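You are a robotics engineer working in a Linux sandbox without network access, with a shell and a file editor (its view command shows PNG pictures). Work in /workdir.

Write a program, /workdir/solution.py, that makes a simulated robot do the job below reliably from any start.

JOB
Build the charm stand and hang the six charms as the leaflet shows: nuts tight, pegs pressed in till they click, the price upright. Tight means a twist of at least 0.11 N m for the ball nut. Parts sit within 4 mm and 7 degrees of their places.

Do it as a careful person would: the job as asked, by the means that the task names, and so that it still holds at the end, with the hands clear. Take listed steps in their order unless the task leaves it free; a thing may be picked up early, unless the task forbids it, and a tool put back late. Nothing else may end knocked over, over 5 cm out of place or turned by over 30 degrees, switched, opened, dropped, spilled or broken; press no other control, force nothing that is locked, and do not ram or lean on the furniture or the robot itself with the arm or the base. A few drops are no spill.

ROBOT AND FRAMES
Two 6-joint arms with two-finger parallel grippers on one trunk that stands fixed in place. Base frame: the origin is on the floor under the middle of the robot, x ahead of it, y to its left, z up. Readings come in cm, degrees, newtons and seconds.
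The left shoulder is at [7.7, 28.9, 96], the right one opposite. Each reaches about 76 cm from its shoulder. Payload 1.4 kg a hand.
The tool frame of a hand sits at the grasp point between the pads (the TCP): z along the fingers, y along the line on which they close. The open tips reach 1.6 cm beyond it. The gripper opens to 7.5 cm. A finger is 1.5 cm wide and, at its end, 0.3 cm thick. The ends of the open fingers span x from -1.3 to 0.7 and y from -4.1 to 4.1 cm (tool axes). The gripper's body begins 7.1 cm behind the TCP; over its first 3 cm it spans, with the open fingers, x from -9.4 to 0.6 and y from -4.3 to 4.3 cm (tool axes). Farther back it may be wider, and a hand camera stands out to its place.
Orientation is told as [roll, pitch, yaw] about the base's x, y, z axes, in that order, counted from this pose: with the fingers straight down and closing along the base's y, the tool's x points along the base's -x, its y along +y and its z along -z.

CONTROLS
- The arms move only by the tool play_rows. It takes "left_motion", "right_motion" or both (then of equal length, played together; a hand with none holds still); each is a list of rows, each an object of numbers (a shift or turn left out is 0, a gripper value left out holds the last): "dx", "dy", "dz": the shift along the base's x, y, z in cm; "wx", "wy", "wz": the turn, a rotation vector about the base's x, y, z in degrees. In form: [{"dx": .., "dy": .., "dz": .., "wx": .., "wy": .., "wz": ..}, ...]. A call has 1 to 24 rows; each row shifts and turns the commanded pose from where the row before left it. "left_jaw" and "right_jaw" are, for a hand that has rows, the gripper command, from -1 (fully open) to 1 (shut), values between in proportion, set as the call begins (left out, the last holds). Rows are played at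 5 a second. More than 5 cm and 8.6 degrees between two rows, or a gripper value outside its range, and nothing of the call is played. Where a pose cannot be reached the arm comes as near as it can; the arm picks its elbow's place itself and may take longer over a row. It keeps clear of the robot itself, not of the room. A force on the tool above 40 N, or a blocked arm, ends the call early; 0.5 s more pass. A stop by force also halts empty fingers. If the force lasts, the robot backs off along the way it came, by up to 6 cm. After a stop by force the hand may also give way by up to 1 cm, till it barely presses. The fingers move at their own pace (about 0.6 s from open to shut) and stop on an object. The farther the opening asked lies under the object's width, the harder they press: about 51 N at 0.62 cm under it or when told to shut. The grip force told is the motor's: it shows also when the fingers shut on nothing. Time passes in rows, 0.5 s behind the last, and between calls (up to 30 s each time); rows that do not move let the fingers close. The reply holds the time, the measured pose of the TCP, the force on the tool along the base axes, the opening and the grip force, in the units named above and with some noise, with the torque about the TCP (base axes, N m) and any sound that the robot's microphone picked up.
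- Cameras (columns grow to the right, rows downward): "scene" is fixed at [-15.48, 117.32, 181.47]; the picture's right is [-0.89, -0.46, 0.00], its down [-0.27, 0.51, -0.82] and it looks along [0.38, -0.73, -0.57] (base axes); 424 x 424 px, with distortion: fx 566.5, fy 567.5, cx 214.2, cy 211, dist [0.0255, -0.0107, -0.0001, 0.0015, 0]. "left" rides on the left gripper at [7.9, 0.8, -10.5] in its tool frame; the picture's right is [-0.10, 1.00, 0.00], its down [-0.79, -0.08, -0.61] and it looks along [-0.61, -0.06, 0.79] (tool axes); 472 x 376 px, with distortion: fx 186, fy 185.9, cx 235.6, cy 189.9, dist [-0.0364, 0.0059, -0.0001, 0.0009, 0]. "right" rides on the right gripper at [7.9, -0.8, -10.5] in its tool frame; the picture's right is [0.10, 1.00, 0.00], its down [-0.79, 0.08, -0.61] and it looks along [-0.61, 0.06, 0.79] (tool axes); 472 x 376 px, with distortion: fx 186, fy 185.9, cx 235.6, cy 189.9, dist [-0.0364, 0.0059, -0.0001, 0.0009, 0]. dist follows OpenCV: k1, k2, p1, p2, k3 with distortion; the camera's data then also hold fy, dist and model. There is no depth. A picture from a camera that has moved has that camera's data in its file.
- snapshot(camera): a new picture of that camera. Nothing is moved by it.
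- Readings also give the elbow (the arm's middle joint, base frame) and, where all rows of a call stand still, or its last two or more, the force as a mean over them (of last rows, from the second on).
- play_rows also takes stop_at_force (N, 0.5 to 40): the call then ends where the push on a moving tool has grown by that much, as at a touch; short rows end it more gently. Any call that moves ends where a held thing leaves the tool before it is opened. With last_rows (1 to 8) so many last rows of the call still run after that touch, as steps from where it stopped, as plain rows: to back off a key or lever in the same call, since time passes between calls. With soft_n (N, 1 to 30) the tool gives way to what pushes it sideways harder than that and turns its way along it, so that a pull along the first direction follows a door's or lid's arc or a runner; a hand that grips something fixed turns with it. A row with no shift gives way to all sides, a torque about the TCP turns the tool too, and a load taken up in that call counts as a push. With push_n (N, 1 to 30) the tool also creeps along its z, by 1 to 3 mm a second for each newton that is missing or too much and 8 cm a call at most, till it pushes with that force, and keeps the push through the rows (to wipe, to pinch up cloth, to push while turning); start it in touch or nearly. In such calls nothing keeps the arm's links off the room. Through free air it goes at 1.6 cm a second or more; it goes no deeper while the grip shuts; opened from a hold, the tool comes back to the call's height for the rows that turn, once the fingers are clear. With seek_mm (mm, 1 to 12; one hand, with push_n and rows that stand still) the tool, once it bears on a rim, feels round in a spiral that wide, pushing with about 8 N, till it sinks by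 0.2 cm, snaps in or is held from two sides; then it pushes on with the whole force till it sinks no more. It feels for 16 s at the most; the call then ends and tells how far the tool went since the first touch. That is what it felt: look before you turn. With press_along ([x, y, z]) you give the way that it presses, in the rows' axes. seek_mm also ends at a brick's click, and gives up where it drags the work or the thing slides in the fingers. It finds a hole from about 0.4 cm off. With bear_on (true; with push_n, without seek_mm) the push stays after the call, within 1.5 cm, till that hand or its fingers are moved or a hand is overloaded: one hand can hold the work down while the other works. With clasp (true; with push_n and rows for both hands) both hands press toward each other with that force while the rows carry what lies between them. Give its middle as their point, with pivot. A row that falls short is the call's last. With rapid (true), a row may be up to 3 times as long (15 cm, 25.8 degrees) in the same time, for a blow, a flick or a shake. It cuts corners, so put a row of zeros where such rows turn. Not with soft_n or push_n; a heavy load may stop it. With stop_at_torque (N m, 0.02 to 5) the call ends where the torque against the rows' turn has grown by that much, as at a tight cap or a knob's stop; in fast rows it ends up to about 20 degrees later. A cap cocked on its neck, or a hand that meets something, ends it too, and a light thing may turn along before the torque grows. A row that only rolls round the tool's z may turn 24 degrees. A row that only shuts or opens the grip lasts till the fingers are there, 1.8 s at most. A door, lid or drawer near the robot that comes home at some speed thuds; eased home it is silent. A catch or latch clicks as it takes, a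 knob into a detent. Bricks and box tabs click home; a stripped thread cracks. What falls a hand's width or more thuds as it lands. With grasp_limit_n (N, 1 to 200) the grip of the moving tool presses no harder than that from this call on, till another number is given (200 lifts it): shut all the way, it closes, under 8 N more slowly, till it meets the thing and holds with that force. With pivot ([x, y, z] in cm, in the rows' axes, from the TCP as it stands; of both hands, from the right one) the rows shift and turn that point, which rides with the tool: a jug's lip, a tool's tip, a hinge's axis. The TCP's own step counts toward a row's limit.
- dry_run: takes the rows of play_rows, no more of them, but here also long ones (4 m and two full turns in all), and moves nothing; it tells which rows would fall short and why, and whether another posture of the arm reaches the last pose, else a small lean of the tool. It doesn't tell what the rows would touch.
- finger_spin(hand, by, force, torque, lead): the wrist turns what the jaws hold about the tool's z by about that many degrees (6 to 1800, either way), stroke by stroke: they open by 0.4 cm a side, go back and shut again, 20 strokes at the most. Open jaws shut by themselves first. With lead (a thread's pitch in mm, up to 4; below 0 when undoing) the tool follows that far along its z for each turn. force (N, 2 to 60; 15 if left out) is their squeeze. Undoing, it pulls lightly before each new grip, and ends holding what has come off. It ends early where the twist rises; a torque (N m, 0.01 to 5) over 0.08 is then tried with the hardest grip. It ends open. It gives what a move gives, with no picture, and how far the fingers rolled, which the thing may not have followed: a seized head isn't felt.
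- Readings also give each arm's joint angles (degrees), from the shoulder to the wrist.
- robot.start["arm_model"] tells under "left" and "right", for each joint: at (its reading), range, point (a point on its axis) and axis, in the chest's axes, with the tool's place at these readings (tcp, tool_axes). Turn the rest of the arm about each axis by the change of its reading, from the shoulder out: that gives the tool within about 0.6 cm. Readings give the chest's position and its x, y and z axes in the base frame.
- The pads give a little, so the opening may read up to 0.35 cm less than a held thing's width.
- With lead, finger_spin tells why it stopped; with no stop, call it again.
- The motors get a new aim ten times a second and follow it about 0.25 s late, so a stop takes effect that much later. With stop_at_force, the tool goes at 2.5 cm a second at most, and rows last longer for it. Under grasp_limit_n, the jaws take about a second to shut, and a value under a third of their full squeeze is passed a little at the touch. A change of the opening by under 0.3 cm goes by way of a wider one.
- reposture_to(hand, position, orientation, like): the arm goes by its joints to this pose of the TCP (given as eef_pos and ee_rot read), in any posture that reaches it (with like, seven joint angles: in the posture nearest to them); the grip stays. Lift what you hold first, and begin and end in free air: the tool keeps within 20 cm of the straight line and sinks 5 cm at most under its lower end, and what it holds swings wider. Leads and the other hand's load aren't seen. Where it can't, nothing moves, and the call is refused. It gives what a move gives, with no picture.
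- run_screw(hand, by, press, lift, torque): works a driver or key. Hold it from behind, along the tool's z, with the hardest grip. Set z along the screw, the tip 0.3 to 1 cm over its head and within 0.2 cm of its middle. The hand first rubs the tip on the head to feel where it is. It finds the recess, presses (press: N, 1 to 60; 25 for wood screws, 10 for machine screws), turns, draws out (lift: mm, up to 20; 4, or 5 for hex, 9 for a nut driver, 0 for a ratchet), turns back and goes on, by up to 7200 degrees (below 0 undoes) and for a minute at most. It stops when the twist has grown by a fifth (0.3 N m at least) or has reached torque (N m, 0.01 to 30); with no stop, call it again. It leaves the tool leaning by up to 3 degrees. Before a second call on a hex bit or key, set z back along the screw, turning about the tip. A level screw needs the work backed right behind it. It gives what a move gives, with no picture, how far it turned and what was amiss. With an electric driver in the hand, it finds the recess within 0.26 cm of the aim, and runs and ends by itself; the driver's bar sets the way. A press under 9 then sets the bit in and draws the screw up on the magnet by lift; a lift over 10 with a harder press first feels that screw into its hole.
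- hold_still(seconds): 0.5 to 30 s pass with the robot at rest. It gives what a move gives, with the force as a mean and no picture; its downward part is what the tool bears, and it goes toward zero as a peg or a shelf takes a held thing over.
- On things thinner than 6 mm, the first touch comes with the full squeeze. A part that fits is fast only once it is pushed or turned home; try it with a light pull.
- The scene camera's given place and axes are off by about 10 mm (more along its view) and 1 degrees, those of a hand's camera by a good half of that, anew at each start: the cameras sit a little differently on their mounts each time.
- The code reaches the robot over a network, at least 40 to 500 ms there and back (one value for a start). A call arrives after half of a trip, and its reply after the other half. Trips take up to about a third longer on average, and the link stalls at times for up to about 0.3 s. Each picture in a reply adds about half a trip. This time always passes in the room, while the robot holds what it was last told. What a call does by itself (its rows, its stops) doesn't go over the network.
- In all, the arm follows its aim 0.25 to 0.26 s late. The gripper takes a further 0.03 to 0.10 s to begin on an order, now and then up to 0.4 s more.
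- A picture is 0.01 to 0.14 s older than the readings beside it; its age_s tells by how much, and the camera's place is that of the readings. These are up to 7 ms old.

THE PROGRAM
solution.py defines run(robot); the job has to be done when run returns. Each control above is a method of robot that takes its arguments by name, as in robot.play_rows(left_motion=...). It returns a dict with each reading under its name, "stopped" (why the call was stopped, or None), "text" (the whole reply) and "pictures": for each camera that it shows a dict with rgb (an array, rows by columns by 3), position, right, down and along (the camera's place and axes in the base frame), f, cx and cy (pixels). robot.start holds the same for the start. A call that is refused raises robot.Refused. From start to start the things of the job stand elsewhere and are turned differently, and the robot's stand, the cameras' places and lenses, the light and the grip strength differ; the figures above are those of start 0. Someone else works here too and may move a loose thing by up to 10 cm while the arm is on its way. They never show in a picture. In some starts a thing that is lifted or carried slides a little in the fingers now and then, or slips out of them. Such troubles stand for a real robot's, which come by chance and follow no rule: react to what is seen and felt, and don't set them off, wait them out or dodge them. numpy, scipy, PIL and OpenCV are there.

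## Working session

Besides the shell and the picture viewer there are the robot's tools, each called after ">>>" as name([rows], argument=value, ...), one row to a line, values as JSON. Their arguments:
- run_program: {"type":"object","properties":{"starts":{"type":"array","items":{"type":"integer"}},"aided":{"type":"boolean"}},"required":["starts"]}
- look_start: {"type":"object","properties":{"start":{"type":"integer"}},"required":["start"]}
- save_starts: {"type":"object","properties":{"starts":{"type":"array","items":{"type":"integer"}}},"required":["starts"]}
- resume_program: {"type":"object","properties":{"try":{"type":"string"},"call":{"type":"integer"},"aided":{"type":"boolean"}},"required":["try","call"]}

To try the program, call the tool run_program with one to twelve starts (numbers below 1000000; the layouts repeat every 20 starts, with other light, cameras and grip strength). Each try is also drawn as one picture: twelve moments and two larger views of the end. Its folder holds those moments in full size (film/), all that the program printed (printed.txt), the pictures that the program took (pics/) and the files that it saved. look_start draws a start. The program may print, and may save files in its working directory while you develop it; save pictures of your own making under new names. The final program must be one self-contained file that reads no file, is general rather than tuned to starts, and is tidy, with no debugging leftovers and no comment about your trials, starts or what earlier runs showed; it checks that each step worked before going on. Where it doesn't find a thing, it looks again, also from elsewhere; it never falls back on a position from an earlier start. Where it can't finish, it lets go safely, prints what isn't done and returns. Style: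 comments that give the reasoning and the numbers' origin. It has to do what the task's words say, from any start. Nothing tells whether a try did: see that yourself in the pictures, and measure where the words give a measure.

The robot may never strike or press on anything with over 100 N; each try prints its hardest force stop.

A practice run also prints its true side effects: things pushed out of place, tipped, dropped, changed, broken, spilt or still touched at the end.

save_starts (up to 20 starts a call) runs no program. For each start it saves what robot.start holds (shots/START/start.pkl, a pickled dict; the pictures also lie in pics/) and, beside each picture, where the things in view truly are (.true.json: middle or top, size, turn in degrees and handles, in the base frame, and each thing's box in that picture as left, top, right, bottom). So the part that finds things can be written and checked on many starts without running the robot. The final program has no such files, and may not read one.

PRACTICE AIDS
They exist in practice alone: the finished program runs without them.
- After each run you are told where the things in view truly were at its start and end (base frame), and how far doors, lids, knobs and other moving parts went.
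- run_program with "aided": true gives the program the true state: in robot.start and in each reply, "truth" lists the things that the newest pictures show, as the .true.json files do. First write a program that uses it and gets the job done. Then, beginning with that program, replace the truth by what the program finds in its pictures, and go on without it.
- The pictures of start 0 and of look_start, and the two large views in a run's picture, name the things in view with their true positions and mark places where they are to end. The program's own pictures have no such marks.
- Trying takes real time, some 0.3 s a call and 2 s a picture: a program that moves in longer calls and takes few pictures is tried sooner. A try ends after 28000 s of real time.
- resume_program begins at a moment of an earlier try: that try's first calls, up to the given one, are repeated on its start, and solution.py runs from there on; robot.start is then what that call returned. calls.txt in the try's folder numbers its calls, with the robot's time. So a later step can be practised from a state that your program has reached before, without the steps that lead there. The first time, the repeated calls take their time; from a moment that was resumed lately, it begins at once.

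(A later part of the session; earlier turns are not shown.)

```bash
cd /workdir && wc -l src/*.py dev/*.py && cat /tmp/sol_stub.py && cat dev/devlog.py
```

```text
   160 src/10_geometry.py
   142 src/20_shapes.py
   143 src/30_parts.py
   536 src/40_vision.py
    86 src/45_finding.py
   242 src/50_arms.py
   173 src/55_routes.py
   209 src/60_grips.py
   177 src/65_looking.py
   223 src/70_handling.py
   325 src/75_fitting.py
   103 src/80_nuts.py
   118 src/85_pegs.py
   197 src/90_job.py
    31 dev/arm0.py
     7 dev/brief.py
     5 dev/build.py
  2853 dev/built.py
    59 dev/bundle.py
    33 dev/c1.py
    70 dev/c2.py
    19 dev/c3.py
   101 dev/devlog.py
     7 dev/e1.py
    35 dev/e2.py
    23 dev/e3.py
     4 dev/e4.py
    26 dev/e5.py
    12 dev/e6.py
    21 dev/fake.py
    25 dev/fr.py
    54 dev/geo.py
    16 dev/k0.py
     6 dev/lg.py
   101 dev/meas.py
     7 dev/miss.py
    17 dev/mont.py
    28 dev/off.py
    12 dev/ov.py
    86 dev/sim.py
     5 dev/sub.py
    20 dev/t1.py
    22 dev/t10.py
    12 dev/t11.py
    11 dev/t12.py
    16 dev/t13.py
    28 dev/t2.py
    15 dev/t3.py
    18 dev/t4.py
    14 dev/t5.py
    10 dev/t6.py
     8 dev/t7.py
    26 dev/t8.py
    14 dev/t9.py
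    15 dev/top.py
    13 dev/zoom.py
  6739 total
import sys; sys.path.insert(0,'/workdir/dev')
from built import *
@guarded
def run(robot):
    st=int(os.getcwd().split('start')[-1].split('/')[0]) if 'start' in os.getcwd() else -1
    x=[t for t in robot.start['truth'] if 'plinth' in t['name']]
    k=int(round(abs(x[0]['centre'][0]*10))) if x else 0
    print(os.getcwd(),k)
    job(robot,Job,skip=() if k%3==0 else ('nut',),limit=3600)
import os; os.environ['OPENBLAS_NUM_THREADS']='1'
import numpy as np
np.set_printoptions(precision=2,suppress=True,linewidth=200)
class L: f=None; clock=0.0; calls=0; truth=None; quiet=False
def log(*a):
    if L.quiet: return
    a=[round(x,2) if isinstance(x,(float,np.floating)) else x for x in a]
    if L.f: print(f'[{L.calls}|{L.clock:.0f}]',*a,file=L.f,flush=True)
    else: print(*a)
import cv2,pickle,time
L.n=0
def show(K,pic,sc=2):
    if L.quiet: return
    L.n+=1
    log('LOOK',L.n,pic.hand,' '.join(f'{t.name.replace(" ","")}:{t.agreement:.2f}/{t.seen}' for t in K.things.values() if t.seen>5 and (t.agreement<0.6 or t.under(K.tools['left']) or t.under(K.tools['right']))))
    if not L.f: return
    im=cv2.resize((pic.rgb[:,:,::-1]*255).astype(np.uint8),None,fx=sc,fy=sc,interpolation=cv2.INTER_CUBIC)
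    th=list(K.things.values())+K.fingers['left']+K.fingers['right']; m=K.marks(pic,th)
    if len(m):
        uv,n,*_=K.linearise(pic,th,m); o,w,v=pic.match(m,uv,n,np.ones(len(m)))
        for u,k,ww,vv in zip(uv,m[:,11],w,v): cv2.circle(im,tuple(np.int32((u+.5)*sc*16-8)),9,(0,255,0) if ww>.2 else (0,0,255) if vv and k==0 else (255,128,0),-1,cv2.LINE_AA,4)
    os.makedirs('o',exist_ok=True); cv2.imwrite(f'o/{L.n}.jpg',im[::-1,::-1],[cv2.IMWRITE_JPEG_QUALITY,88])
class Spy:
    """Counts and logs the robot's calls."""
    def __init__(s,robot): s.r=robot; s.start=robot.start; s.Refused=robot.Refused; s.last=robot.start; L.truth=robot.start.get('truth')
    def __getattr__(s,name):
        def call(**k):
            try: r=getattr(s.r,name)(**k)
            except s.Refused as e: log('REFUSED',name,str(e)[:200]); raise
            L.calls+=1; L.clock=r.get('clock',L.clock); L.truth=r.get('truth') or L.truth
            if 'clock' in r: s.last=r
            extra=[l for l in r['text'].split('\n') if l and not l.startswith(('clock','left_','right_','chest','stops so far')) and 'joints allow' not in l]
            if extra and name!='snapshot': log('  !!',name,' | '.join(extra)[:400])
            return r
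        return call
import copy,traceback,sys
def shapes_of(K): return {**K.shapes,'F0':K.fingers['left'][0].shape,'F1':K.fingers['left'][1].shape,'F2':K.fingers['right'][0].shape,'F3':K.fingers['right'][1].shape,'palm':K.tools['left'].shape,'fore':K.forearm,'wrist':K.wrist}
def light(p):
    p=copy.copy(p); p.maps={}; p.tint=p.rgb=None; return p
def write(K,extra,f):
    ids={id(v):k for k,v in shapes_of(K).items()}; C=copy.copy(K); C.robot=None; C.known_grips={}; C.pictures={h:light(p) for h,p in K.pictures.items()}
    class P(pickle.Pickler):
        def persistent_id(s,o): return ids.get(id(o))
    P(open(f,'wb')).dump((C,extra))
def restore(f,fresh):
    S=shapes_of(fresh)
    class U(pickle.Unpickler):
        def persistent_load(s,k): return S[k]
    K,extra=U(open(f,'rb')).load(); K.__class__=type(fresh)
    for k,v in fresh.__dict__.items(): K.__dict__.setdefault(k,v)
    K.shapes=fresh.shapes
    if K.motors is fresh.motors: K.motors=dict(K.q)
    return K,extra
class Still:
    class Refused(Exception): pass
    def __init__(s,st=0): s.start=pickle.load(open(f'/workdir/shots/{st}/start.pkl','rb'))
    def reposture_to(s,**k): raise s.Refused()
def dump(K,pic):
    if L.f:
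        os.makedirs('o',exist_ok=True); p=copy.copy(pic); p.maps={}; p.tint=None; p.rgb=(pic.rgb*255+.5).astype(np.uint8); write(K,(p,L.truth),f'o/{L.n+1}.pkl')
def save(K,tag): write(K,(L.calls,L.n),f'ck_{tag}.pkl'); log('CHECKPOINT',tag,'call',L.calls)
def begin(robot,cls,ck=None):
    L.f=open('log.txt','w'); L.t=open('trace.txt','w')
    if not ck: return cls(Spy(robot))
    K,(L.calls,L.n)=restore('/workdir/runs/'+ck+'.pkl',cls(Still())); K.robot=Spy(robot); return K
def trace(K,hand,aim,n):
    if L.f:
        import built; A=built.chain(hand,aim)[0]; B=built.chain(hand,K.q[hand])[0]
        print(f'[{L.calls}|{L.clock:.0f}]',hand,n,'aim',A[:3,3],'miss',B[:3,3]-A[:3,3],'dq',K.q[hand]-aim,'q',K.q[hand].round(),'w',K.width[hand],file=L.t,flush=True)
def truth(name): return [(*t['centre'],t['yaw'],t['tilt']) for t in L.truth or [] if name in t['name']]
def guarded(f):
    def run(robot):
        try: f(robot)
        except Exception: log('CRASH',traceback.format_exc()[-900:])
    return run
def soft(f,*a,**k):
    import built
    try: return f(*a,**k)
    except built.Failed as e: log('failed:',str(e)[:100])
def tell(K,tag,*names):
    K.robot.snapshot(camera='scene'); log(tag,*[truth(n) for n in names])

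def job(robot,cls,ck=None,first=None,last=None,skip=(),ahead=None,limit=1e9):
    """Runs the steps with checkpoints; goes on after a failed step where it can."""
    import built
    t0=time.time(); K=begin(robot,cls,ck)
    if not ck: K.survey(); save(K,'survey')
    if ahead: ahead(K)
    on=first is None
    for what,step,*args in K.steps():
        what=what or 'draw'; on=on or what==first
        if not on or what.startswith(tuple(skip)): continue
        t=time.time(); log('STEP',what)
        try: K.attempt(step,*args); log('DONE',what,round(time.time()-t),'s cpu',round(time.process_time())); save(K,what.replace(' ','_'))
        except (built.Failed,KeyError) as e:
            log('GAVE UP',what,repr(e))
            break
        if what==last or time.time()-t0>limit: break
    log('ASTRAY',K.finish()); K.robot.snapshot(camera='scene')
    for t in L.truth or []: log('END',t['name'],t['centre'],t['yaw'],t['tilt'])
    return K
```

```bash
cd /workdir && cat src/90_job.py src/85_pegs.py
```

```text
# ---------------------------------------------------------------- the job

TRIES = 5
ASKEW = (0, 6, -6, 12, -12, 22, -22)  # how far from square a ring may go on


def peg_stretch(T):
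    """With the plinth at T: by how much the farthest peg's head is too far for a hand to press it in."""
    heads = {hand: apply(T, (POST_X + PEG_END - 1.5, -SIDE[hand] * peg_y(0), 0)) for hand in HANDS}
    return max(norm((head - arm_base(hand))[:2]) for hand, head in heads.items()) - 71


def charm_stretch(T):
    """The same for the right wrist, which has to be squarely 12 cm before the ring on the leftmost peg."""
    return norm((apply(T, (POST_X - 0.9 - HANG - 12.2, peg_y(0), 0)) - arm_base("right"))[:2]) - 58


class Job(Pegs):
    """The leaflet's steps."""

    def hang(self, name, seat):
        """Threads the ring over the peg's head, which leaves 4 mm all round, and lowers it on the shaft."""
        # If no grip does for both ends, the ring may also go on a little askew.
        hand = self.holder(name)
        starts = [] if hand else self.starts(name)
        options = []
        for turn in ASKEW:
            askew = seat._replace(local=seat.local @ pose(R=rot(turn * Z)))
            ends = self.end_holds(name, askew, slack=1.2, **dict(grips=[self.grip_on(name)], hands=[hand]) if hand else {})
            options.append((bool(ends if hand else cheapest(starts, ends)), any(end.hand == "right" for end in ends), askew))
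            if options[-1][0]:
                break
        seat = max(options, key=lambda option: option[:2])[2]
        log("  askew", heading(seat.local))  #D
        hold = self.fetch(name, seat, slack=1.2)
        hand = hold.hand
        self.hover(name, seat)
        for height in (0.7, -1.3):
            self.settle(hand, self.tool_for(name, seat, height), 0.15)
            self.review(name, seat)
            log("  ring", self.offsets(name, seat).ravel())  #D
        self.settle(hand, self.tool_for(name, seat, -seat.depth), 0.2)
        self.review(name, seat)
        offset = (inv(self.goal(seat)) @ self[name].pose)[:3, 3]
        log("  ring", offset)  #D
        if abs(offset[0]) > 0.8 or norm(offset[1:]) > 0.7:
            raise Failed("the ring isn't round the peg")
        seat = seat._replace(local=shifted(seat.local, seat.settles * Z))
        self.settle(hand, shifted(self.goal(seat), 0.1 * Z) @ inv(self[name].local), 0.15, 2)
        self.let_go(name, seat, hold, slack=1.2)

    def crown(self, name, seat):
        """The lower finger is under the header, so that is let go with its dowels half in."""
        hold = self.fetch(name, seat, lift=1.0, slack=0.4)
        hand = hold.hand
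        self.hover(name, seat)
        aside = self.enter(name, seat, self.peck)
        self.move(hand, self.tool_for(name, seat, -0.95, aside), pace=0.4, free=False)
        self.let_go(name, seat, hold, slack=0.9, short=0.2)

    def better_places(self, stretch):
        """Poses, the best first, to which the stand can slide and be easier to reach."""
        plinth = self["plinth"]
        here = plinth.pose
        others = Obstacles(self.fixed[4:] + [(t.shape, t.pose) for t in self.things.values() if not t.under(plinth)])
        least = others.room([(plinth.shape, here)], 1.3) - 0.1
        places = [flat(here[0, 3] + dx, here[1, 3] + dy, heading(here) + turn)
                  for dx in range(-12, 4) for dy in range(-12, 13) for turn in range(-12, 13, 3)]
        costs = np.array([max(stretch(T), -3) + 0.2 * norm(gap(T, here) * np.array([1, 0.3])) for T in places])
        for i in np.argsort(costs)[:(costs < stretch(here) - 0.5).sum()]:
            if all(others.room([(plinth.shape, between(here, places[i], share))], 2) > least for share in (1, 0.7, 0.4, 0.2)):
                yield places[i]

    def draw_near(self, stretch):
        """Slides the stand by one of its posts to where the hands reach it well."""
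        plinth = self["plinth"]
        if stretch(plinth.pose) < 0:
            return
        for goal, name in itertools.product(itertools.islice(self.better_places(stretch), 5), [post for post in POSTS if post in self.homes]):
            low = [grip for grip in self.grips(name) if grip.pose[2, 3] < 7]
            places = [T @ self.homes[name] for T in (plinth.pose, goal)]
            ends = self.holds(name, places[0], 0 * Z, low)
            pair = cheapest(ends, [hold for hold in ends if leeway(self.aim_at(hold.hand, places[1] @ hold.turn @ hold.grip.pose)) > 8])
            if pair:
                break
        else:
            return
        log_from = plinth.pose  #D
        hold = pair[0]
        hand = hold.hand
        self.park(OTHER[hand])
        self.grab(name, hold, 200)
        grip = inv(self[name].pose) @ self.tools[hand].pose
        # The tenon's play lets the plinth trail by some degrees, which the second pull makes up for.
        for _ in range(2):
            self.move(hand, goal @ self.homes[name] @ grip, pace=0.8, free=False)
            T = self.tools[hand].pose @ inv(grip) @ inv(self.homes[name])
            self.put("plinth", None, flat(*T[:2, 3], heading(T)), 0.3 * ON_TABLE)
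            A = carry(self.homes[name])[:, 5:] * 4
            self.cov[plinth.rows, plinth.rows] += A @ A.T
            self.glance()
            grip = inv(plinth.pose @ self.homes[name]) @ self.tools[hand].pose
        self.leave(hand, hold.approach)
        self.glance()
        log("DRAWN", log_from[:2, 3], heading(log_from), goal[:2, 3], heading(goal), plinth.pose[:2, 3], heading(plinth.pose), truth("plinth"))  #D

    def recover(self):
        """Gets both hands clear after a step has gone wrong, and looks round."""
        for hand in HANDS:
            self.ease(hand)
            for thing in self.load(hand):
                if self.width[hand] < self.held[hand] - 0.4:
                    self.forget(thing.name)
            if not self.load(hand) and self.width[hand] > 0.3:
                self.jaws(hand, max(self.opening[hand], self.width[hand] + GAP * (self.opening[hand] == 0)), grasp_limit_n=200)
        self.busy.clear()
        for hand in list(self.exits):
            with contextlib.suppress(Failed):
                self.withdraw(hand, self.exits.pop(hand))
        self.rest()
        for thing in self.things.values():
            if thing.parent is None:
                self.jostle(thing, 0.3)
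        for hand in HANDS:
            self.look(hand, wary=True)
        for hand in HANDS * 2:
            with contextlib.suppress(Failed):
                self.park(hand)
        for hand in HANDS:
            self.look(hand, wary=True)

    def attempt(self, step, *args):
        """Does a step, if need be several times and in other ways. A part that is in place isn't fitted again."""
        seat = args[-1] if isinstance(args[-1], Seat) else None
        for tries in range(TRIES):
            self.whim = 0.7 * tries
            try:
                for name in list(self.lost):
                    self.find(name, seat)
                return None if seat and args[0] in self.homes else step(*args)
            except Failed as why:
                log("FAILED", step.__name__, args[:1], why, ">".join(f.name for f in traceback.extract_tb(why.__traceback__)[1:]))  #D
                self.recover()
                if tries == TRIES - 1:
                    raise

    def steps(self):
        """Each step's name, method and arguments, in the leaflet's order."""
        yield "left post", self.install, "post 0", post_seat(1)
        yield None, self.draw_near, peg_stretch
        yield "right post", self.install, "post 1", post_seat(-1)
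        yield "rail", self.bridge, "rail", rail_seat(*POSTS)
        nuts = sorted(("nut 0", "nut 1"), key=lambda name: -self[name].pose[1, 3])
        for name, side in zip(nuts, HANDS):
            yield side + " nut on", self.start_nut, name, nut_seat(SIDE[side])
            yield side + " nut tight", self.tighten, name
        yield "price", self.slot_in, "price", price_seat()
        for i in range(6):
            yield None, self.draw_near, peg_stretch
            yield f"peg {i + 1}", self.press_peg, i + 1
        yield None, self.draw_near, charm_stretch
        for i, name in enumerate(CHARMS):
            yield name, self.hang, name, charm_seat(i)
        yield "header", self.crown, "header", header_seat()

    def finish(self):
        """Leaves both hands empty and clear, and returns the parts that are then seen not to be in place."""
        for hand in HANDS:
            with contextlib.suppress(Failed):
                if self.load(hand):
                    self.lay_down(hand)
        for hand in HANDS * 2:
            with contextlib.suppress(Failed):
                self.park(hand)
        self.glance()
        return [name for name in self.homes if self[name].seen > 15 and self[name].agreement < 0.15]


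def run(robot):
    job = Job(robot)
    try:
        job.survey()
    except Failed as why:
        print(f"Nothing is done: {why}.")
        return
    steps = list(job.steps())
    try:
        while steps:
            job.attempt(*steps[0][1:])
            del steps[0]
    except Failed as why:
        print(f"Not done ({why}):", ", ".join(what for what, *_ in steps if what))
    astray = job.finish()
    if astray:
        print("Not in place at the end:", ", ".join(astray))
    elif not steps:
        print("The stand is built and the charms are hung.")
# ---------------------------------------------------------------- the pegs
# A peg clicks at 10 to 15 N, but the stand slides at 1.3 N. So the other hand lays its shut
# fingers over the rail's rear edge and presses back and down by as much as the peg is pushed.

PUSHES = (7, 14, 18, 23, 28)


def tilting(tilt):
    """A peg is held with the fingers as nearly along it as can be, and the hand tilted so far to its own side."""
    return lambda hand, poses: 3 * (1 - poses[..., 0, 2]) + 2 * np.abs(poses[..., 2, 1] + tilt * SIDE[hand])


class Pegs(Nuts):
    """Presses the pegs in."""

    def hook(self, name, seat, hand, T):
        """The cost, pose and point of touch of the hand that backs the rail, while hand has the peg home at T."""
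        other, rail = OTHER[hand], self["rail"]
        presser = []
        for shift in (0 * X, (PIN + 1.5) * self.outward(seat)):
            presser += self.arm(hand, self.aim_at(hand, shifted(T, shift)), 3.4) + [(self[name].shape, shifted(self.goal(seat), shift))]
        presser, beam = Obstacles(presser), Obstacles([(rail.shape, rail.pose)])
        things = Obstacles(self.fixed + [(t.shape, t.pose) for t in self.things.values() if t not in (rail, self[name])])
        found = []
        for aside, yaw, lean, roll in itertools.product(range(-1, 7), range(20, 71, 10), range(40, 71, 5), (-30, 0, 30)):
            edge = np.array([0.9, seat.local[1, 3] + SIDE[other] * aside, RAIL_HEIGHT])
            G = tool(edge, -SIDE[other] * yaw, lean, SIDE[other] * roll) @ pose((-0.7, 0, 0.3))
            spare = leeway(self.aim_at(other, rail.pose @ G))
            if spare > 6:
                # A touch beside the peg turns the stand, and fingers that cross the edge steeply hold best.
                slope = math.degrees(math.atan2(-G[2, 2], G[0, 2]))
                found.append((0.7 * abs(aside) + 0.1 * abs(slope - 55) + 0.01 * abs(roll) + strain(spare), G, edge))
        for cost, G, edge in sorted(found, key=lambda f: f[0]):
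            bodies = self.arm(other, self.aim_at(other, rail.pose @ G), 0)
            if presser.room(bodies, 2) > 1.3 and things.room(bodies) > 0.6 and beam.room(bodies[:3]) > 0.9:
                return cost, G, edge
        return np.inf, None, None

    def pressing(self, name, seat, hand, grips):
        """The cost, and the hand's tilt, of pressing a peg into a hole in one of these grips while the other hand backs the rail."""
        for tilt in (0.8, 1.0, 0.4, 0.0):
            for end in self.end_holds(name, seat, hands=[hand], grips=grips, dislike=tilting(tilt))[:1]:
                cost = end.cost + self.hook(name, seat, hand, self.goal(seat) @ end.turn @ end.grip.pose)[0]
                if np.isfinite(cost):
                    return cost + abs(tilt - 0.8), tilt
        return 99.0, 0.0

    def next_hole(self):
        """The seat, peg, hand and tilt to go on with. A hand reaches only some pegs and holes, so all are shared out at once."""
        spare = [name for name in RACKS["peg rack"] if name not in self.homes]
        done = [T[1, 3] for name, T in self.homes.items() if kind_of(name) == "peg"]
        seats = [peg_seat(i) for i in range(6) if peg_y(i) not in done]
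        picks = [[Hold(0, self.holder(name), self.grip_on(name), None, None)] if self.holder(name) else self.starts(name) for name in spare]
        grips = grips_of(sum(picks, []))
        fits = np.array([[self.pressing(spare[0], seat, hand, grips) for hand in HANDS] for seat in seats])
        # A peg that the hand can't reach has to be brought nearer by the other one.
        takes = np.array([[min([hold.cost for hold in holds if hold.hand == hand], default=9) for hand in HANDS] for holds in picks])
        costs = fits[:, None, :, 0] + takes
        pairs = list(zip(*linear_sum_assignment(costs.min(2))))
        log("  peg plans", fits[..., 0].T.round(1).tolist(), takes.T.round(1).tolist())  #D
        # The outer holes come first, while the hands have most room.
        i, j = next((pair for pair in pairs if self.holder(spare[pair[1]])), max(pairs[0], pairs[-1], key=lambda pair: costs[pair].min()))
        k = costs[i, j].argmin()
        if costs[i, j, k] > 99:
            raise NoWay("out of reach")
        return seats[i], spare[j], HANDS[k], fits[i, k, 1]

    def press_peg(self, count):
        """Sees to it that so many pegs are in."""
        if sum(kind_of(name) == "peg" for name in self.homes) >= count:
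            return
        seat, name, hand, tilt = self.next_hole()
        hold = self.fetch(name, seat, hands=[hand], dislike=tilting(tilt))
        hand, other, rail = hold.hand, OTHER[hold.hand], self["rail"]
        _, G, edge = self.hook(name, seat, hand, self.tool_for(name, seat, -PIN))
        if G is None:
            raise Failed("no room to back the rail")

        def probe(name, seat, error):
            for height in (0.1, -0.35):
                self.line_up(name, seat, height, error, 0.08)
            log("  touched", self.offsets(name, seat).ravel())  #D
            postures = dict(self.q)
            for force in PUSHES:
                out = self.outward(seat)
                self.push({hand: (-force * out, apply(self[name].pose, PIN * X)),
                           other: (force * (out - Z), apply(rail.pose, edge))}, postures)
                if "snap" in self.sounds:
                    log("  snapped", force)  #D
                    self.ease(hand, other)
                    return np.array([True]), self.offsets(name, seat)
                # At half the force that makes it click, the pin should be a third of the way in.
                if force in PUSHES[::2]:
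                    offsets = self.review(name, seat, 0.25)
                    log("  pressed", force, offsets.ravel())  #D
                    if (offsets[0] - error[0]) @ out > -0.1 - force / 50 or norm(np.cross(offsets[0], out)) > 0.5:
                        break
            self.ease(hand, other)
            self.withdraw(hand, (0.9 - offsets[0] @ out) * out, 0.5)
            self.review(name, seat, 0.3)
            if gap(self.tools[other].pose, rail.pose @ G)[0] > 0.5:
                self.withdraw(other, 1.2 * Z)
                self.settle(other, rail.pose @ G, 0.2, 2)
                self.review(name, seat, 0.2)
            return np.array([False]), offsets

        self.bring(name, seat, 2.0)
        self.travel(other, shifted(rail.pose @ G, 2.2 * Z), 0.01)
        self.look(other)
        self.exits[other] = 3 * Z
        self.settle(other, rail.pose @ G, 0.2, 2)
        self.jostle(rail, 0.3)
        self.sounds = ""
        self.enter(name, seat, probe)
        self.let_go(name, seat, hold)
        self.put(name, rail, seat.local, SEATED * 0.5)
        self.withdraw(other, self.exits.pop(other))
        self.jostle(self["plinth"], 0.2)
```

```bash
cd /workdir && cat src/60_grips.py src/70_handling.py
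```

```text
# ---------------------------------------------------------------- choosing grips
# The stand is near the end of the arms' reach, so a grip that lifts a part often can't fit
# it. All grips are tried at both ends, and where none does for both, the part changes hands.

Grip = namedtuple("Grip", "pose width cost")               # the tool's pose in the part's frame
Hold = namedtuple("Hold", "cost hand grip turn approach")  # a grip on the part, turned in itself
GAP = 2.0    # the fingers come and go this much wider than the part
ASKEW_GAP = 3.5
APPROACH = 4.0
LIFT = 3.5 * Z  # frees every part from its rack


def grips_at(point, axis, width, cost=0.0, depths=(0.0,)):
    """All grips that close along an axis, with the point that far beyond the middle of the pads."""
    for y, z, depth in itertools.product((axis, -axis), circle(axis, 72 if 0 < abs(axis[2]) < 0.5 else 36)[0], depths):
        R = np.column_stack([np.cross(y, z), y, z])
        yield Grip(pose(point - R @ [-0.35 + 0.45 * depth, 0, depth], R), width, cost + 0.5 * depth)


def spins(axis, count):
    return np.array([pose(R=rot(axis * 360 * i / count)) for i in range(count)])


# Where each kind of part may be held: point, closing axis, width, cost and depths. From the front the
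# header is held by its upper rear and lower front edge, so that the lower finger slopes up over the pegs.
GRIP_PLACES = {
    "post": [((0, 0, z), Y, 1.8, cost, (0.0, 0.8)) for z, cost in ((4, 0), (5.5, 0), (6.6, 0.1), (7.5, 0.2), (11.9, 0.6))],
    "rail": [((0, y, 1.6), X, 1.8, abs(y) / 8, (0.6,)) for y in (0, 3.5, -3.5)]
    + [((0, y, 1.2), Z, RAIL_HEIGHT, abs(y) / 4) for y in (0, 2, -2)],
    "nut": [((0, 0, 1.3), Y, 2.6, 0, (1.1,)), ((0, 0, 1.45), rot(15 * X) @ Y, 2.6, 2, (1.1,))],
    "price": [((0, 0, 3.6), Y, 6.0, 0.5, (0.3,)), ((0, 0, 3.8), X, 0.5, 0, (0.6,))]
    + [((0, y, 3.4), X, 0.5, 0.5, (0.6,)) for y in (2, -2)],
    "header": [((0, y, 3.3), X, 1.0, abs(y) / 5, (0.4,)) for y in (0, 4.6, -4.6)]
    + [((0, y, HEADER_HEIGHT / 2), rot(20 * Y) @ Z, 4.57, abs(y) / 5, (0.7,)) for y in (0, 1.5, -1.5)],
    "peg": [((-4.3, 0, 0), Y, 1.4, 0, (1.15,))],
    "charm": [((0, 0, 0), Y, 2 * RING, 0, (0.6,)), ((0, 0, -3.5), X, 0.8, 1, (0.6,))],
}
# The turns that leave a part looking the same.
SYMMETRY = {"post": spins(Z, 4), "rail": spins(Z, 1), "nut": spins(Z, 24), "price": spins(Z, 1),
            "header": spins(Z, 1), "peg": spins(X, 24), "charm": spins(Z, 2)}


def strain(spare):
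    """The cost of a posture that is that near to the end of a joint's range."""
    return np.maximum(1 - spare / 25, 0) ** 2 * 3


def cheapest(starts, ends):
    """The best pair of holds with the same hand and grip, or None."""
    pairs = [(a, b) for a in starts for b in ends if a.hand == b.hand and a.grip is b.grip]
    return min(pairs, key=lambda pair: pair[0].cost + pair[1].cost, default=None)


def grips_of(holds):
    return list({id(hold.grip): hold.grip for hold in holds}.values())


class Grips(Routes):
    """Finds the grips that reach, and the chain of them from where a part is to where it goes."""

    def __init__(self, robot):
        super().__init__(robot)
        self.known_grips = {}
        self.whim = 0.0                # after a failure, chance has this much say in the choice of a hold
        self.spots = np.zeros((0, 3))  # places on the table that are known to be free

    def grips(self, name):
        """The grips in which nothing but the pads touches the part."""
        shape = self[name].shape
        if shape not in self.known_grips:
            part = Obstacles([(shape, np.eye(4))])
            self.known_grips[shape] = [
                grip for place in GRIP_PLACES[kind_of(name)] for grip in grips_at(*place)
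                if part.room(self.gripper("left", grip.pose, grip.width + 0.5)) > 0.12
                and part.room(self.gripper("left", grip.pose, 0)[:1]) > 0.7]
        return self.known_grips[shape]

    def holds(self, name, place, out, grips=None, hands=HANDS, dislike=None, slack=GAP, turns=None):
        """The ways to hold a part at a place and all along the shift out, the cheapest first.

        There has to be room for the fingers to open by slack."""
        grips = grips or self.grips(name)
        turns = SYMMETRY[kind_of(name)] if turns is None else turns
        others = self.obstacles(HANDS, [self[name]])
        part = Obstacles([(self[name].shape, place)])
        poses = (place @ turns)[None] @ np.array([grip.pose for grip in grips])[:, None]
        corners = np.vstack([apply(T, shape.corners) for shape, T in self.gripper("left", np.eye(4), 3)])
        above = (poses[..., 2, :3] @ corners.T).min(-1) + poses[..., 2, 3] > TABLE
        found = []
        for hand in hands:
            q = self.aim_at(hand, poses)
            spare = np.minimum(leeway(q), leeway(self.aim_at(hand, pose(out) @ poses)))
            costs = strain(spare) + strain((q[..., 2] - JOINT_MIN[2]) / 2) + (dislike(hand, poses) if dislike else 0)
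            costs[(spare < 5) | ~above] = np.inf
            for grip, row, cost in zip(grips, poses, costs):
                for i in np.argsort(cost)[:min(np.isfinite(cost).sum(), 10)]:
                    room, approach = self.way_in(hand, row[i], grip.width, slack, out, others, part)
                    if room > 0.2:
                        total = cost[i] + grip.cost + 4 * (1 - room) ** 2 + self.whim * self.random.random()
                        found.append(Hold(total, hand, grip, turns[i], approach))
                        break
        return sorted(found, key=lambda hold: hold.cost)

    def starts(self, name):
        """The holds in which a part can be picked up.

        If the header is too far off for any, a hand that comes askew may do: the rack turns as the fingers shut."""
        place = self[name].pose
        found = self.holds(name, place, LIFT)
        for angle in (7, 12, 17, 22, 26) if name == "header" and self[name].parent else ():
            for y in (4.6, -4.6) if not found else ():
                turns = np.array([turned(np.eye(4), s * angle * Z, y * Y) for s in (1, -1)])
                grips = [grip for grip in self.grips(name) if grip.width == 1 and abs(grip.pose[1, 3] - y) < 1]
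                found += self.holds(name, place, LIFT, grips, slack=ASKEW_GAP, turns=turns)
        return found

    def way_in(self, hand, T, width, slack, out, others, part):
        """The room that the open hand has at T, and the best shift by which to come and go."""
        opening = min(width + slack, OPEN)
        room = others.room(self.arm(hand, self.aim_at(hand, T), opening))
        if room > 0.2:
            room = min(room, others.room(self.gripper(hand, shifted(T, out), width)), others.room(self.gripper(hand, T, width)) + 0.1)
        if room > 0.2:
            for approach in (-T[:3, 2], unit(unit(out) - T[:3, 2]), unit(out)):
                approach = APPROACH * unit(approach - (approach @ T[:3, 1]) * T[:3, 1])
                steps = [self.gripper(hand, shifted(T, share * approach), opening) for share in (0.4, 1)]
                if norm(approach) > 1 and leeway(self.aim_at(hand, shifted(T, approach))) > 3 and all(
                        others.room(step) > room - 0.1 and part.room(step) > 0.2 * slack for step in steps):
                    return room, approach
        return 0, None

    def meeting(self, name, giver, given, taken, margin):
        """Where in the air the other hand can take the part over with the grip taken, or None."""
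        taker = OTHER[giver]

        def there_and_back(hand, grip):
            return [self.gripper(hand, grip.pose @ pose(-back * Z), min(grip.width + GAP, OPEN)) for back in (0, 1.5, APPROACH)]

        for hand, still, other in ((giver, given, taken), (taker, taken, given)):
            holding = Obstacles(self.gripper(hand, still.pose, still.width))
            part = Obstacles([(self[name].shape, np.eye(4))])
            if any(holding.room(step) < margin or part.room(step) < 0.4 for step in there_and_back(OTHER[hand], other)):
                return None
        places = np.tile(np.eye(4), (2500, 1, 1))
        places[:, :3, :3] = Rotation.random(len(places), random_state=self.random).as_matrix()
        places[:, :3, 3] = self.random.uniform([34, -12, 86], [52, 12, 108], (len(places), 3))
        places = places @ pose(-given.pose[:3, 3])
        postures = [self.aim_at(hand, places @ grip.pose @ pose(-back * Z))
                    for back in (0, APPROACH) for hand, grip in ((giver, given), (taker, taken))]
        spare = np.min([leeway(q) for q in postures], 0)
        others = self.obstacles(HANDS, [self[name]])
        for i in np.argsort(-spare)[:min((spare > 8).sum(), 12)]:
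            arms = self.arm(giver, postures[0][i], given.width), self.arm(taker, postures[1][i], OPEN)
            if others.room([*arms[0], *arms[1], (self[name].shape, places[i])], 3) > 2.5 and all(
                    Obstacles(a[:2]).room(b, 3) > 2.5 for a, b in (arms, arms[::-1])):
                return places[i]
        return None

    def passes(self, name, starts, ends, most=3000, margin=0.8):
        """The cheapest start, and a grip and place at which the other hand takes over for one of the ends."""
        pairs = sorted(((a, b) for a in starts for b in ends if a.hand != b.hand), key=lambda p: p[0].cost + p[1].cost)
        turns = SYMMETRY[kind_of(name)]
        for start, end in pairs[:most]:
            for turn in turns[::math.ceil(len(turns) / 4)]:
                taken = end.grip._replace(pose=turn @ end.grip.pose)
                place = self.meeting(name, start.hand, start.grip, taken, margin)
                if place is not None:
                    return start, taken, place
        return None

    def resting_places(self, name):
        """Where a nut or a peg can be left for a moment: on what, and its pose there."""
        if kind_of(name) == "nut":
            return [(None, pose(spot)) for spot in self.spots[self.clearance(self.spots + Z, [self[name]]) > 4]]
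        rack = self["peg rack"]
        taken = [peg.local[1, 3] for peg in self.family(rack)[1:]]
        return [(rack, pose(p)) for p in RACKS["peg rack"].values() if all(abs(p[1] - y) > 1 for y in taken)]

    def relay(self, name, starts, ends):
        """A start, and a hold and a place at which it can be set down and taken up again for one of the ends."""
        best = np.inf, None
        for base, local in self.resting_places(name):
            place = base.pose @ local if base else local
            pairs = [cheapest(holds, self.holds(name, place, LIFT, grips_of(holds))) if holds else None for holds in (starts, ends)]
            if all(pairs):
                cost = sum(hold.cost for pair in pairs for hold in pair)
                best = min(best, (cost, (*pairs[0], (base, local))), key=lambda pair: pair[0])
        return best[1]

    def chain_of(self, name, starts, ends):
        """The hold to begin with, and the first change of grip after it with its place, if one is needed."""
        direct = cheapest(starts, ends)
        if direct:
            return direct[0], None, None
        # Nuts and pegs are too small for four fingers.
        found = (self.relay if kind_of(name) in ("nut", "peg") else self.passes)(name, starts, ends)
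        if found:
            return found
        # There and back again, by way of any grip from which an end can be taken.
        for i in self.random.permutation(len(self.grips(name)))[:120]:
            for hand in {OTHER[end.hand] for end in ends[:6]}:
                middle = [Hold(0, hand, self.grips(name)[i], None, None)]
                found = self.passes(name, starts, middle, 4)
                if found and self.passes(name, middle, ends, 4):
                    return found
        found = self.passes(name, starts, ends, margin=0.35)
        if not found:
            raise Failed("no way to hold it")
        return found
# ---------------------------------------------------------------- taking and passing parts

# The posts are a loose fit. Each is apt to lean sideways, lean back and rise by about this much.
WOBBLE = np.array([[0, 0, 0, 1.2, 0, 0], [0, 0, 0, 0, 2.0, 0], [0, 0, 0.15, 0, 0, 0]])
SEATED = np.array([0.03, 0.03, 0.05, 0.4, 0.4, 0.7])  # how exactly a part lies in its seat
AT_REST = {"post": np.array([0.035, 0.035, 0.03, 0.12, 0.12, 2.5]), "rail": np.array([0.05, 0.05, 0.03, 0.08, 0.4, 0.2])}


class Handling(Looking):
    """Picks parts up and passes them from hand to hand."""

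    def __init__(self, robot):
        super().__init__(robot)
        self.homes = {}  # the parts that are on the stand, and the poses that they should have there
        self.held = {}   # each hand's width round its part
        self.origins = {}  # on what each part was, and where, before it was picked up

    def holder(self, name):
        return next((hand for hand in HANDS if self[name].parent is self.tools[hand]), None)

    def grip_on(self, name):
        return Grip(inv(self[name].local), self.width[self.holder(name)], 0)

    def jostle(self, thing, by):
        """Allows for a thing's having been pushed by about that much, with all that it stands on."""
        root = self.root(thing)
        if root.name in LOOSE:
            self.doubt(root, ON_TABLE * by)
        if thing.name in self.homes and thing.name != "price":
            self.sway(self.frame() if "rail" in self.homes else [thing], min(by / 0.45, 0.9))

    def frame(self):
        return [self[name] for name in self.homes if kind_of(name) in AT_REST]

    def sway(self, parts, share):
        """Renews that share of the doubt about how the posts stand. Each takes its end of the rail along."""
        for part in parts:
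            self.fade(part, self.homes[part.name], math.sqrt(1 - share ** 2))
            self.doubt(part, AT_REST[kind_of(part.name)] * share)
        for post in [part for part in parts if part.name != "rail"]:
            for wobble in WOBBLE * share:
                mode = np.zeros(len(self.cov))
                mode[post.rows] = wobble
                if "rail" in self.homes:
                    top = (carry(pose(-POST * Z)) @ wobble)[:3]
                    turn = np.degrees(np.cross(np.sign(post.local[1, 3]) * Y, top)) / (2 * POST_Y)
                    mode[self["rail"].rows] = [*top / 2, *turn + wobble[4] / 2 * Y]
                self.cov += np.outer(mode, mode)

    def rest(self):
        """Left alone, the posts stand upright on their shoulders."""
        for part in self.frame():
            self.put(part.name, part.parent, self.homes[part.name], AT_REST[kind_of(part.name)])

    def settle(self, hand, T, within, tries=3, point=(0, 0, 0)):
        """Goes to T, and again while the tool's point comes to rest too far off."""
        for _ in range(tries):
            self.move(hand, T)
            if norm(apply(self.tools[hand].pose, point) - apply(T, point)) < within:
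                return

    def clasp(self, name, hand, grip):
        """Shuts the fingers on a part, which then rides on this hand."""
        self.jaws(hand, 0, grasp_limit_n=200)
        log("  clasp", name, hand, self.width[hand], "of", grip.width)  #D
        # Round a peg they read 0.15 cm less than its head; more means that their tips have the rack's ribs.
        most = grip.width + (-0.03 if kind_of(name) == "peg" else 0.4)
        if kind_of(name) == "peg" and self.width[hand] > most:
            self.jaws(hand, grip.width + GAP)
            self.withdraw(hand, -0.35 * self[name].pose[:3, 0])
            self.jaws(hand, 0)
        self.jostle(self[name], 0.2)
        if not max(grip.width - 0.4, 0.12) < self.width[hand] < most:
            raise Failed("the fingers missed it")
        self.held[hand] = self.width[hand]
        # The pads have squared the part and brought it to their middle.
        G = inv(self[name].pose) @ self.tools[hand].pose
        axis = grip.pose[:3, 1]
        G = turned(G, np.degrees(np.cross(G[:3, 1], axis)), G[:3, 3])
        G = shifted(G, axis * (axis @ (grip.pose[:3, 3] - G[:3, 3])))
        self.put(name, self.tools[hand], inv(G), np.zeros(6))
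        self.loosen(name, 1)

    def feel(self, name):
        """Makes sure that a part is still between the fingers."""
        hand = self.holder(name)
        if self.width[hand] < max(self.held[hand] - 0.45, 0.08):
            self.forget(name)
            raise Failed("it has slipped out")

    def loosen(self, name, by):
        """Allows for a held part's having slid or swivelled between the pads."""
        thing = self[name]
        A = carry(inv(thing.local)) * IN_FINGERS * by
        self.cov[thing.rows, thing.rows] += A @ A.T

    def reach_in(self, name, hand, grip, approach, slack=GAP):
        """Brings the open hand round a part, by way of a look from the shift approach."""
        def target():
            return self[name].pose @ grip.pose

        def check():
            before = target()
            self.look(hand)
            log("  CHECK", name, self[name].seen, self[name].agreement)  #D
            if gap(before, target())[0] > 1.5:
                raise Failed("it has been moved")

        self.travel(hand, shifted(target(), approach), grip.width + slack)
        check()
        self.exits[hand] = approach
        self.move(hand, shifted(target(), 0.5 * approach))
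        check()
        self.settle(hand, target(), 0.25)
        log("  at grip", (inv(target()) @ self.tools[hand].pose)[:3, 3], rotvec(inv(target()) @ self.tools[hand].pose))  #D

    def pick(self, name, hold):
        hand, grip = hold.hand, hold.grip._replace(pose=hold.turn @ hold.grip.pose)
        rack, local = self[name].parent, self[name].local
        askew = 0 if np.isclose(SYMMETRY[kind_of(name)], hold.turn).all((1, 2)).any() else rotvec(hold.turn)[2]
        self.origins[name] = rack, local
        self.reach_in(name, hand, grip, hold.approach, ASKEW_GAP if askew else GAP)
        self.clasp(name, hand, hold.grip if askew else grip)
        if abs(askew) > 20:
            # The rack mustn't stay turned so far. Drawn nearer, it can be turned back by part of the way.
            T = self.tools[hand].pose
            T = turned(shifted(T, -3.3 * rack.pose[:3, 0]), -np.sign(askew) * 9 * Z, T[:3, 3])
            self.move(hand, T, pace=0.6, within=np.inf, free=False)
        low = self[name].pose
        if askew:
            T = low @ inv(local)
            self.put(rack.name, None, flat(*T[:2, 3], heading(T)), ON_TABLE)
        self.exits[hand] = LIFT
        self.withdraw(hand, LIFT)
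        self.look(hand)
        rise = self[name].pose[2, 3] - low[2, 3]
        log("  PICKED", name, self[name].seen, self[name].agreement, rise)  #D
        if rack and self.width[hand] < 0.08:
            self.put(name, rack, local, 3 * IN_RACK)
            raise Failed("it has slipped out")
        self.feel(name)
        if rise < 1.8 and rack:
            # It has slid far down the fingers and is still in its slot, so it is put back.
            self.withdraw(hand, -rise * Z, 0.4)
            self.jaws(hand, grip.width + GAP)
            self.put(name, rack, local, 3 * IN_RACK)
            raise Failed("it has slid in the fingers")
        if rise < 2.6:
            self.withdraw(hand, LIFT - rise * Z)

    def grab(self, name, hold, force):
        """Takes hold of a post that stays in the stand."""
        self.reach_in(name, hold.hand, hold.grip._replace(pose=hold.turn @ hold.grip.pose), hold.approach)
        self.jaws(hold.hand, 0, grasp_limit_n=force)
        self.jostle(self[name], 0.3)
        if abs(self.width[hold.hand] - hold.grip.width) > 0.5:
            raise Failed("the fingers missed the post")

    def leave(self, hand, approach, slack=GAP):
        """Opens the fingers and draws them away from the stand."""
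        self.ease(hand)
        self.jaws(hand, self.width[hand] + slack, grasp_limit_n=200)
        self.exits[hand] = approach
        self.withdraw(hand, approach)
        del self.exits[hand]
        self.busy.discard(hand)
        self.jostle(self["plinth"], 0.3)
        self.rest()

    def hand_over(self, name, grip, place):
        giver = self.holder(name)
        taker = OTHER[giver]
        self.travel(giver, place @ inv(self[name].local))
        self.feel(name)
        self.look(giver)
        self.reach_in(name, taker, grip, -APPROACH * (place @ grip.pose)[:3, 2])
        self.clasp(name, taker, grip)
        self.jaws(giver, self.width[giver] + GAP)
        self.exits[giver] = -APPROACH * self.tools[giver].pose[:3, 2]
        self.withdraw(giver, self.exits[giver])
        self.exits.clear()
        self.look(taker)
        self.park(giver)

    def set_down(self, name, hold, base, local):
        hand = hold.hand

        def above(height):
            return shifted((base.pose @ local if base else local) @ hold.turn, height * Z) @ inv(self[name].local)

        self.travel(hand, above(2.0))
        self.feel(name)
        for height in (0.9, 0.3):
            self.look(hand)
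            self.settle(hand, above(height), 0.12)
        self.move(hand, above(-0.2), pace=0.4, free=False)
        self.ease(hand)
        self.jaws(hand, self.width[hand] + GAP)
        self.put(name, base, local if base else flat(*self[name].pose[:2, 3], 0), [0.3, 0.3, 0, 0, 0, 0])
        self.withdraw(hand, hold.approach)
        self.look(hand)
        self.park(hand)

    def lay_down(self, hand):
        """Lets go of the hand's load where it lies lowest on a free part of the table."""
        obstacles, back = self.obstacles([hand]), inv(self.tools[hand].pose)
        load = [(thing.shape, back @ thing.pose) for thing in self.load(hand)]
        options = []
        for spot, *angles in itertools.product(self.spots[::2], range(-90, 91, 30), range(0, 91, 15), range(-90, 91, 30)):
            T = tool(spot, *angles)
            part = [(shape, T @ local) for shape, local in load]
            heights = [apply(B, shape.corners)[:, 2] for shape, B in part + self.gripper(hand, T, self.width[hand] + GAP)]
            rise = TABLE + 0.4 - np.concatenate(heights).min()
            options.append((heights[0].mean() + rise, shifted(T, rise * Z)))
        for _, T in sorted(options, key=lambda option: option[0]):
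            q = self.aim_at(hand, T)
            if leeway(q) > 8 and obstacles.room(self.arm(hand, q, OPEN)[:3] + [(shape, T @ local) for shape, local in load]) > 0.3:
                self.travel(hand, shifted(T, LIFT))
                self.withdraw(hand, -LIFT, 0.6)
                self.jaws(hand, self.width[hand] + GAP)
                self.forget(self.load(hand)[0].name)
                return self.withdraw(hand, 2 * LIFT)
        raise Failed("no room to lay it down")
```

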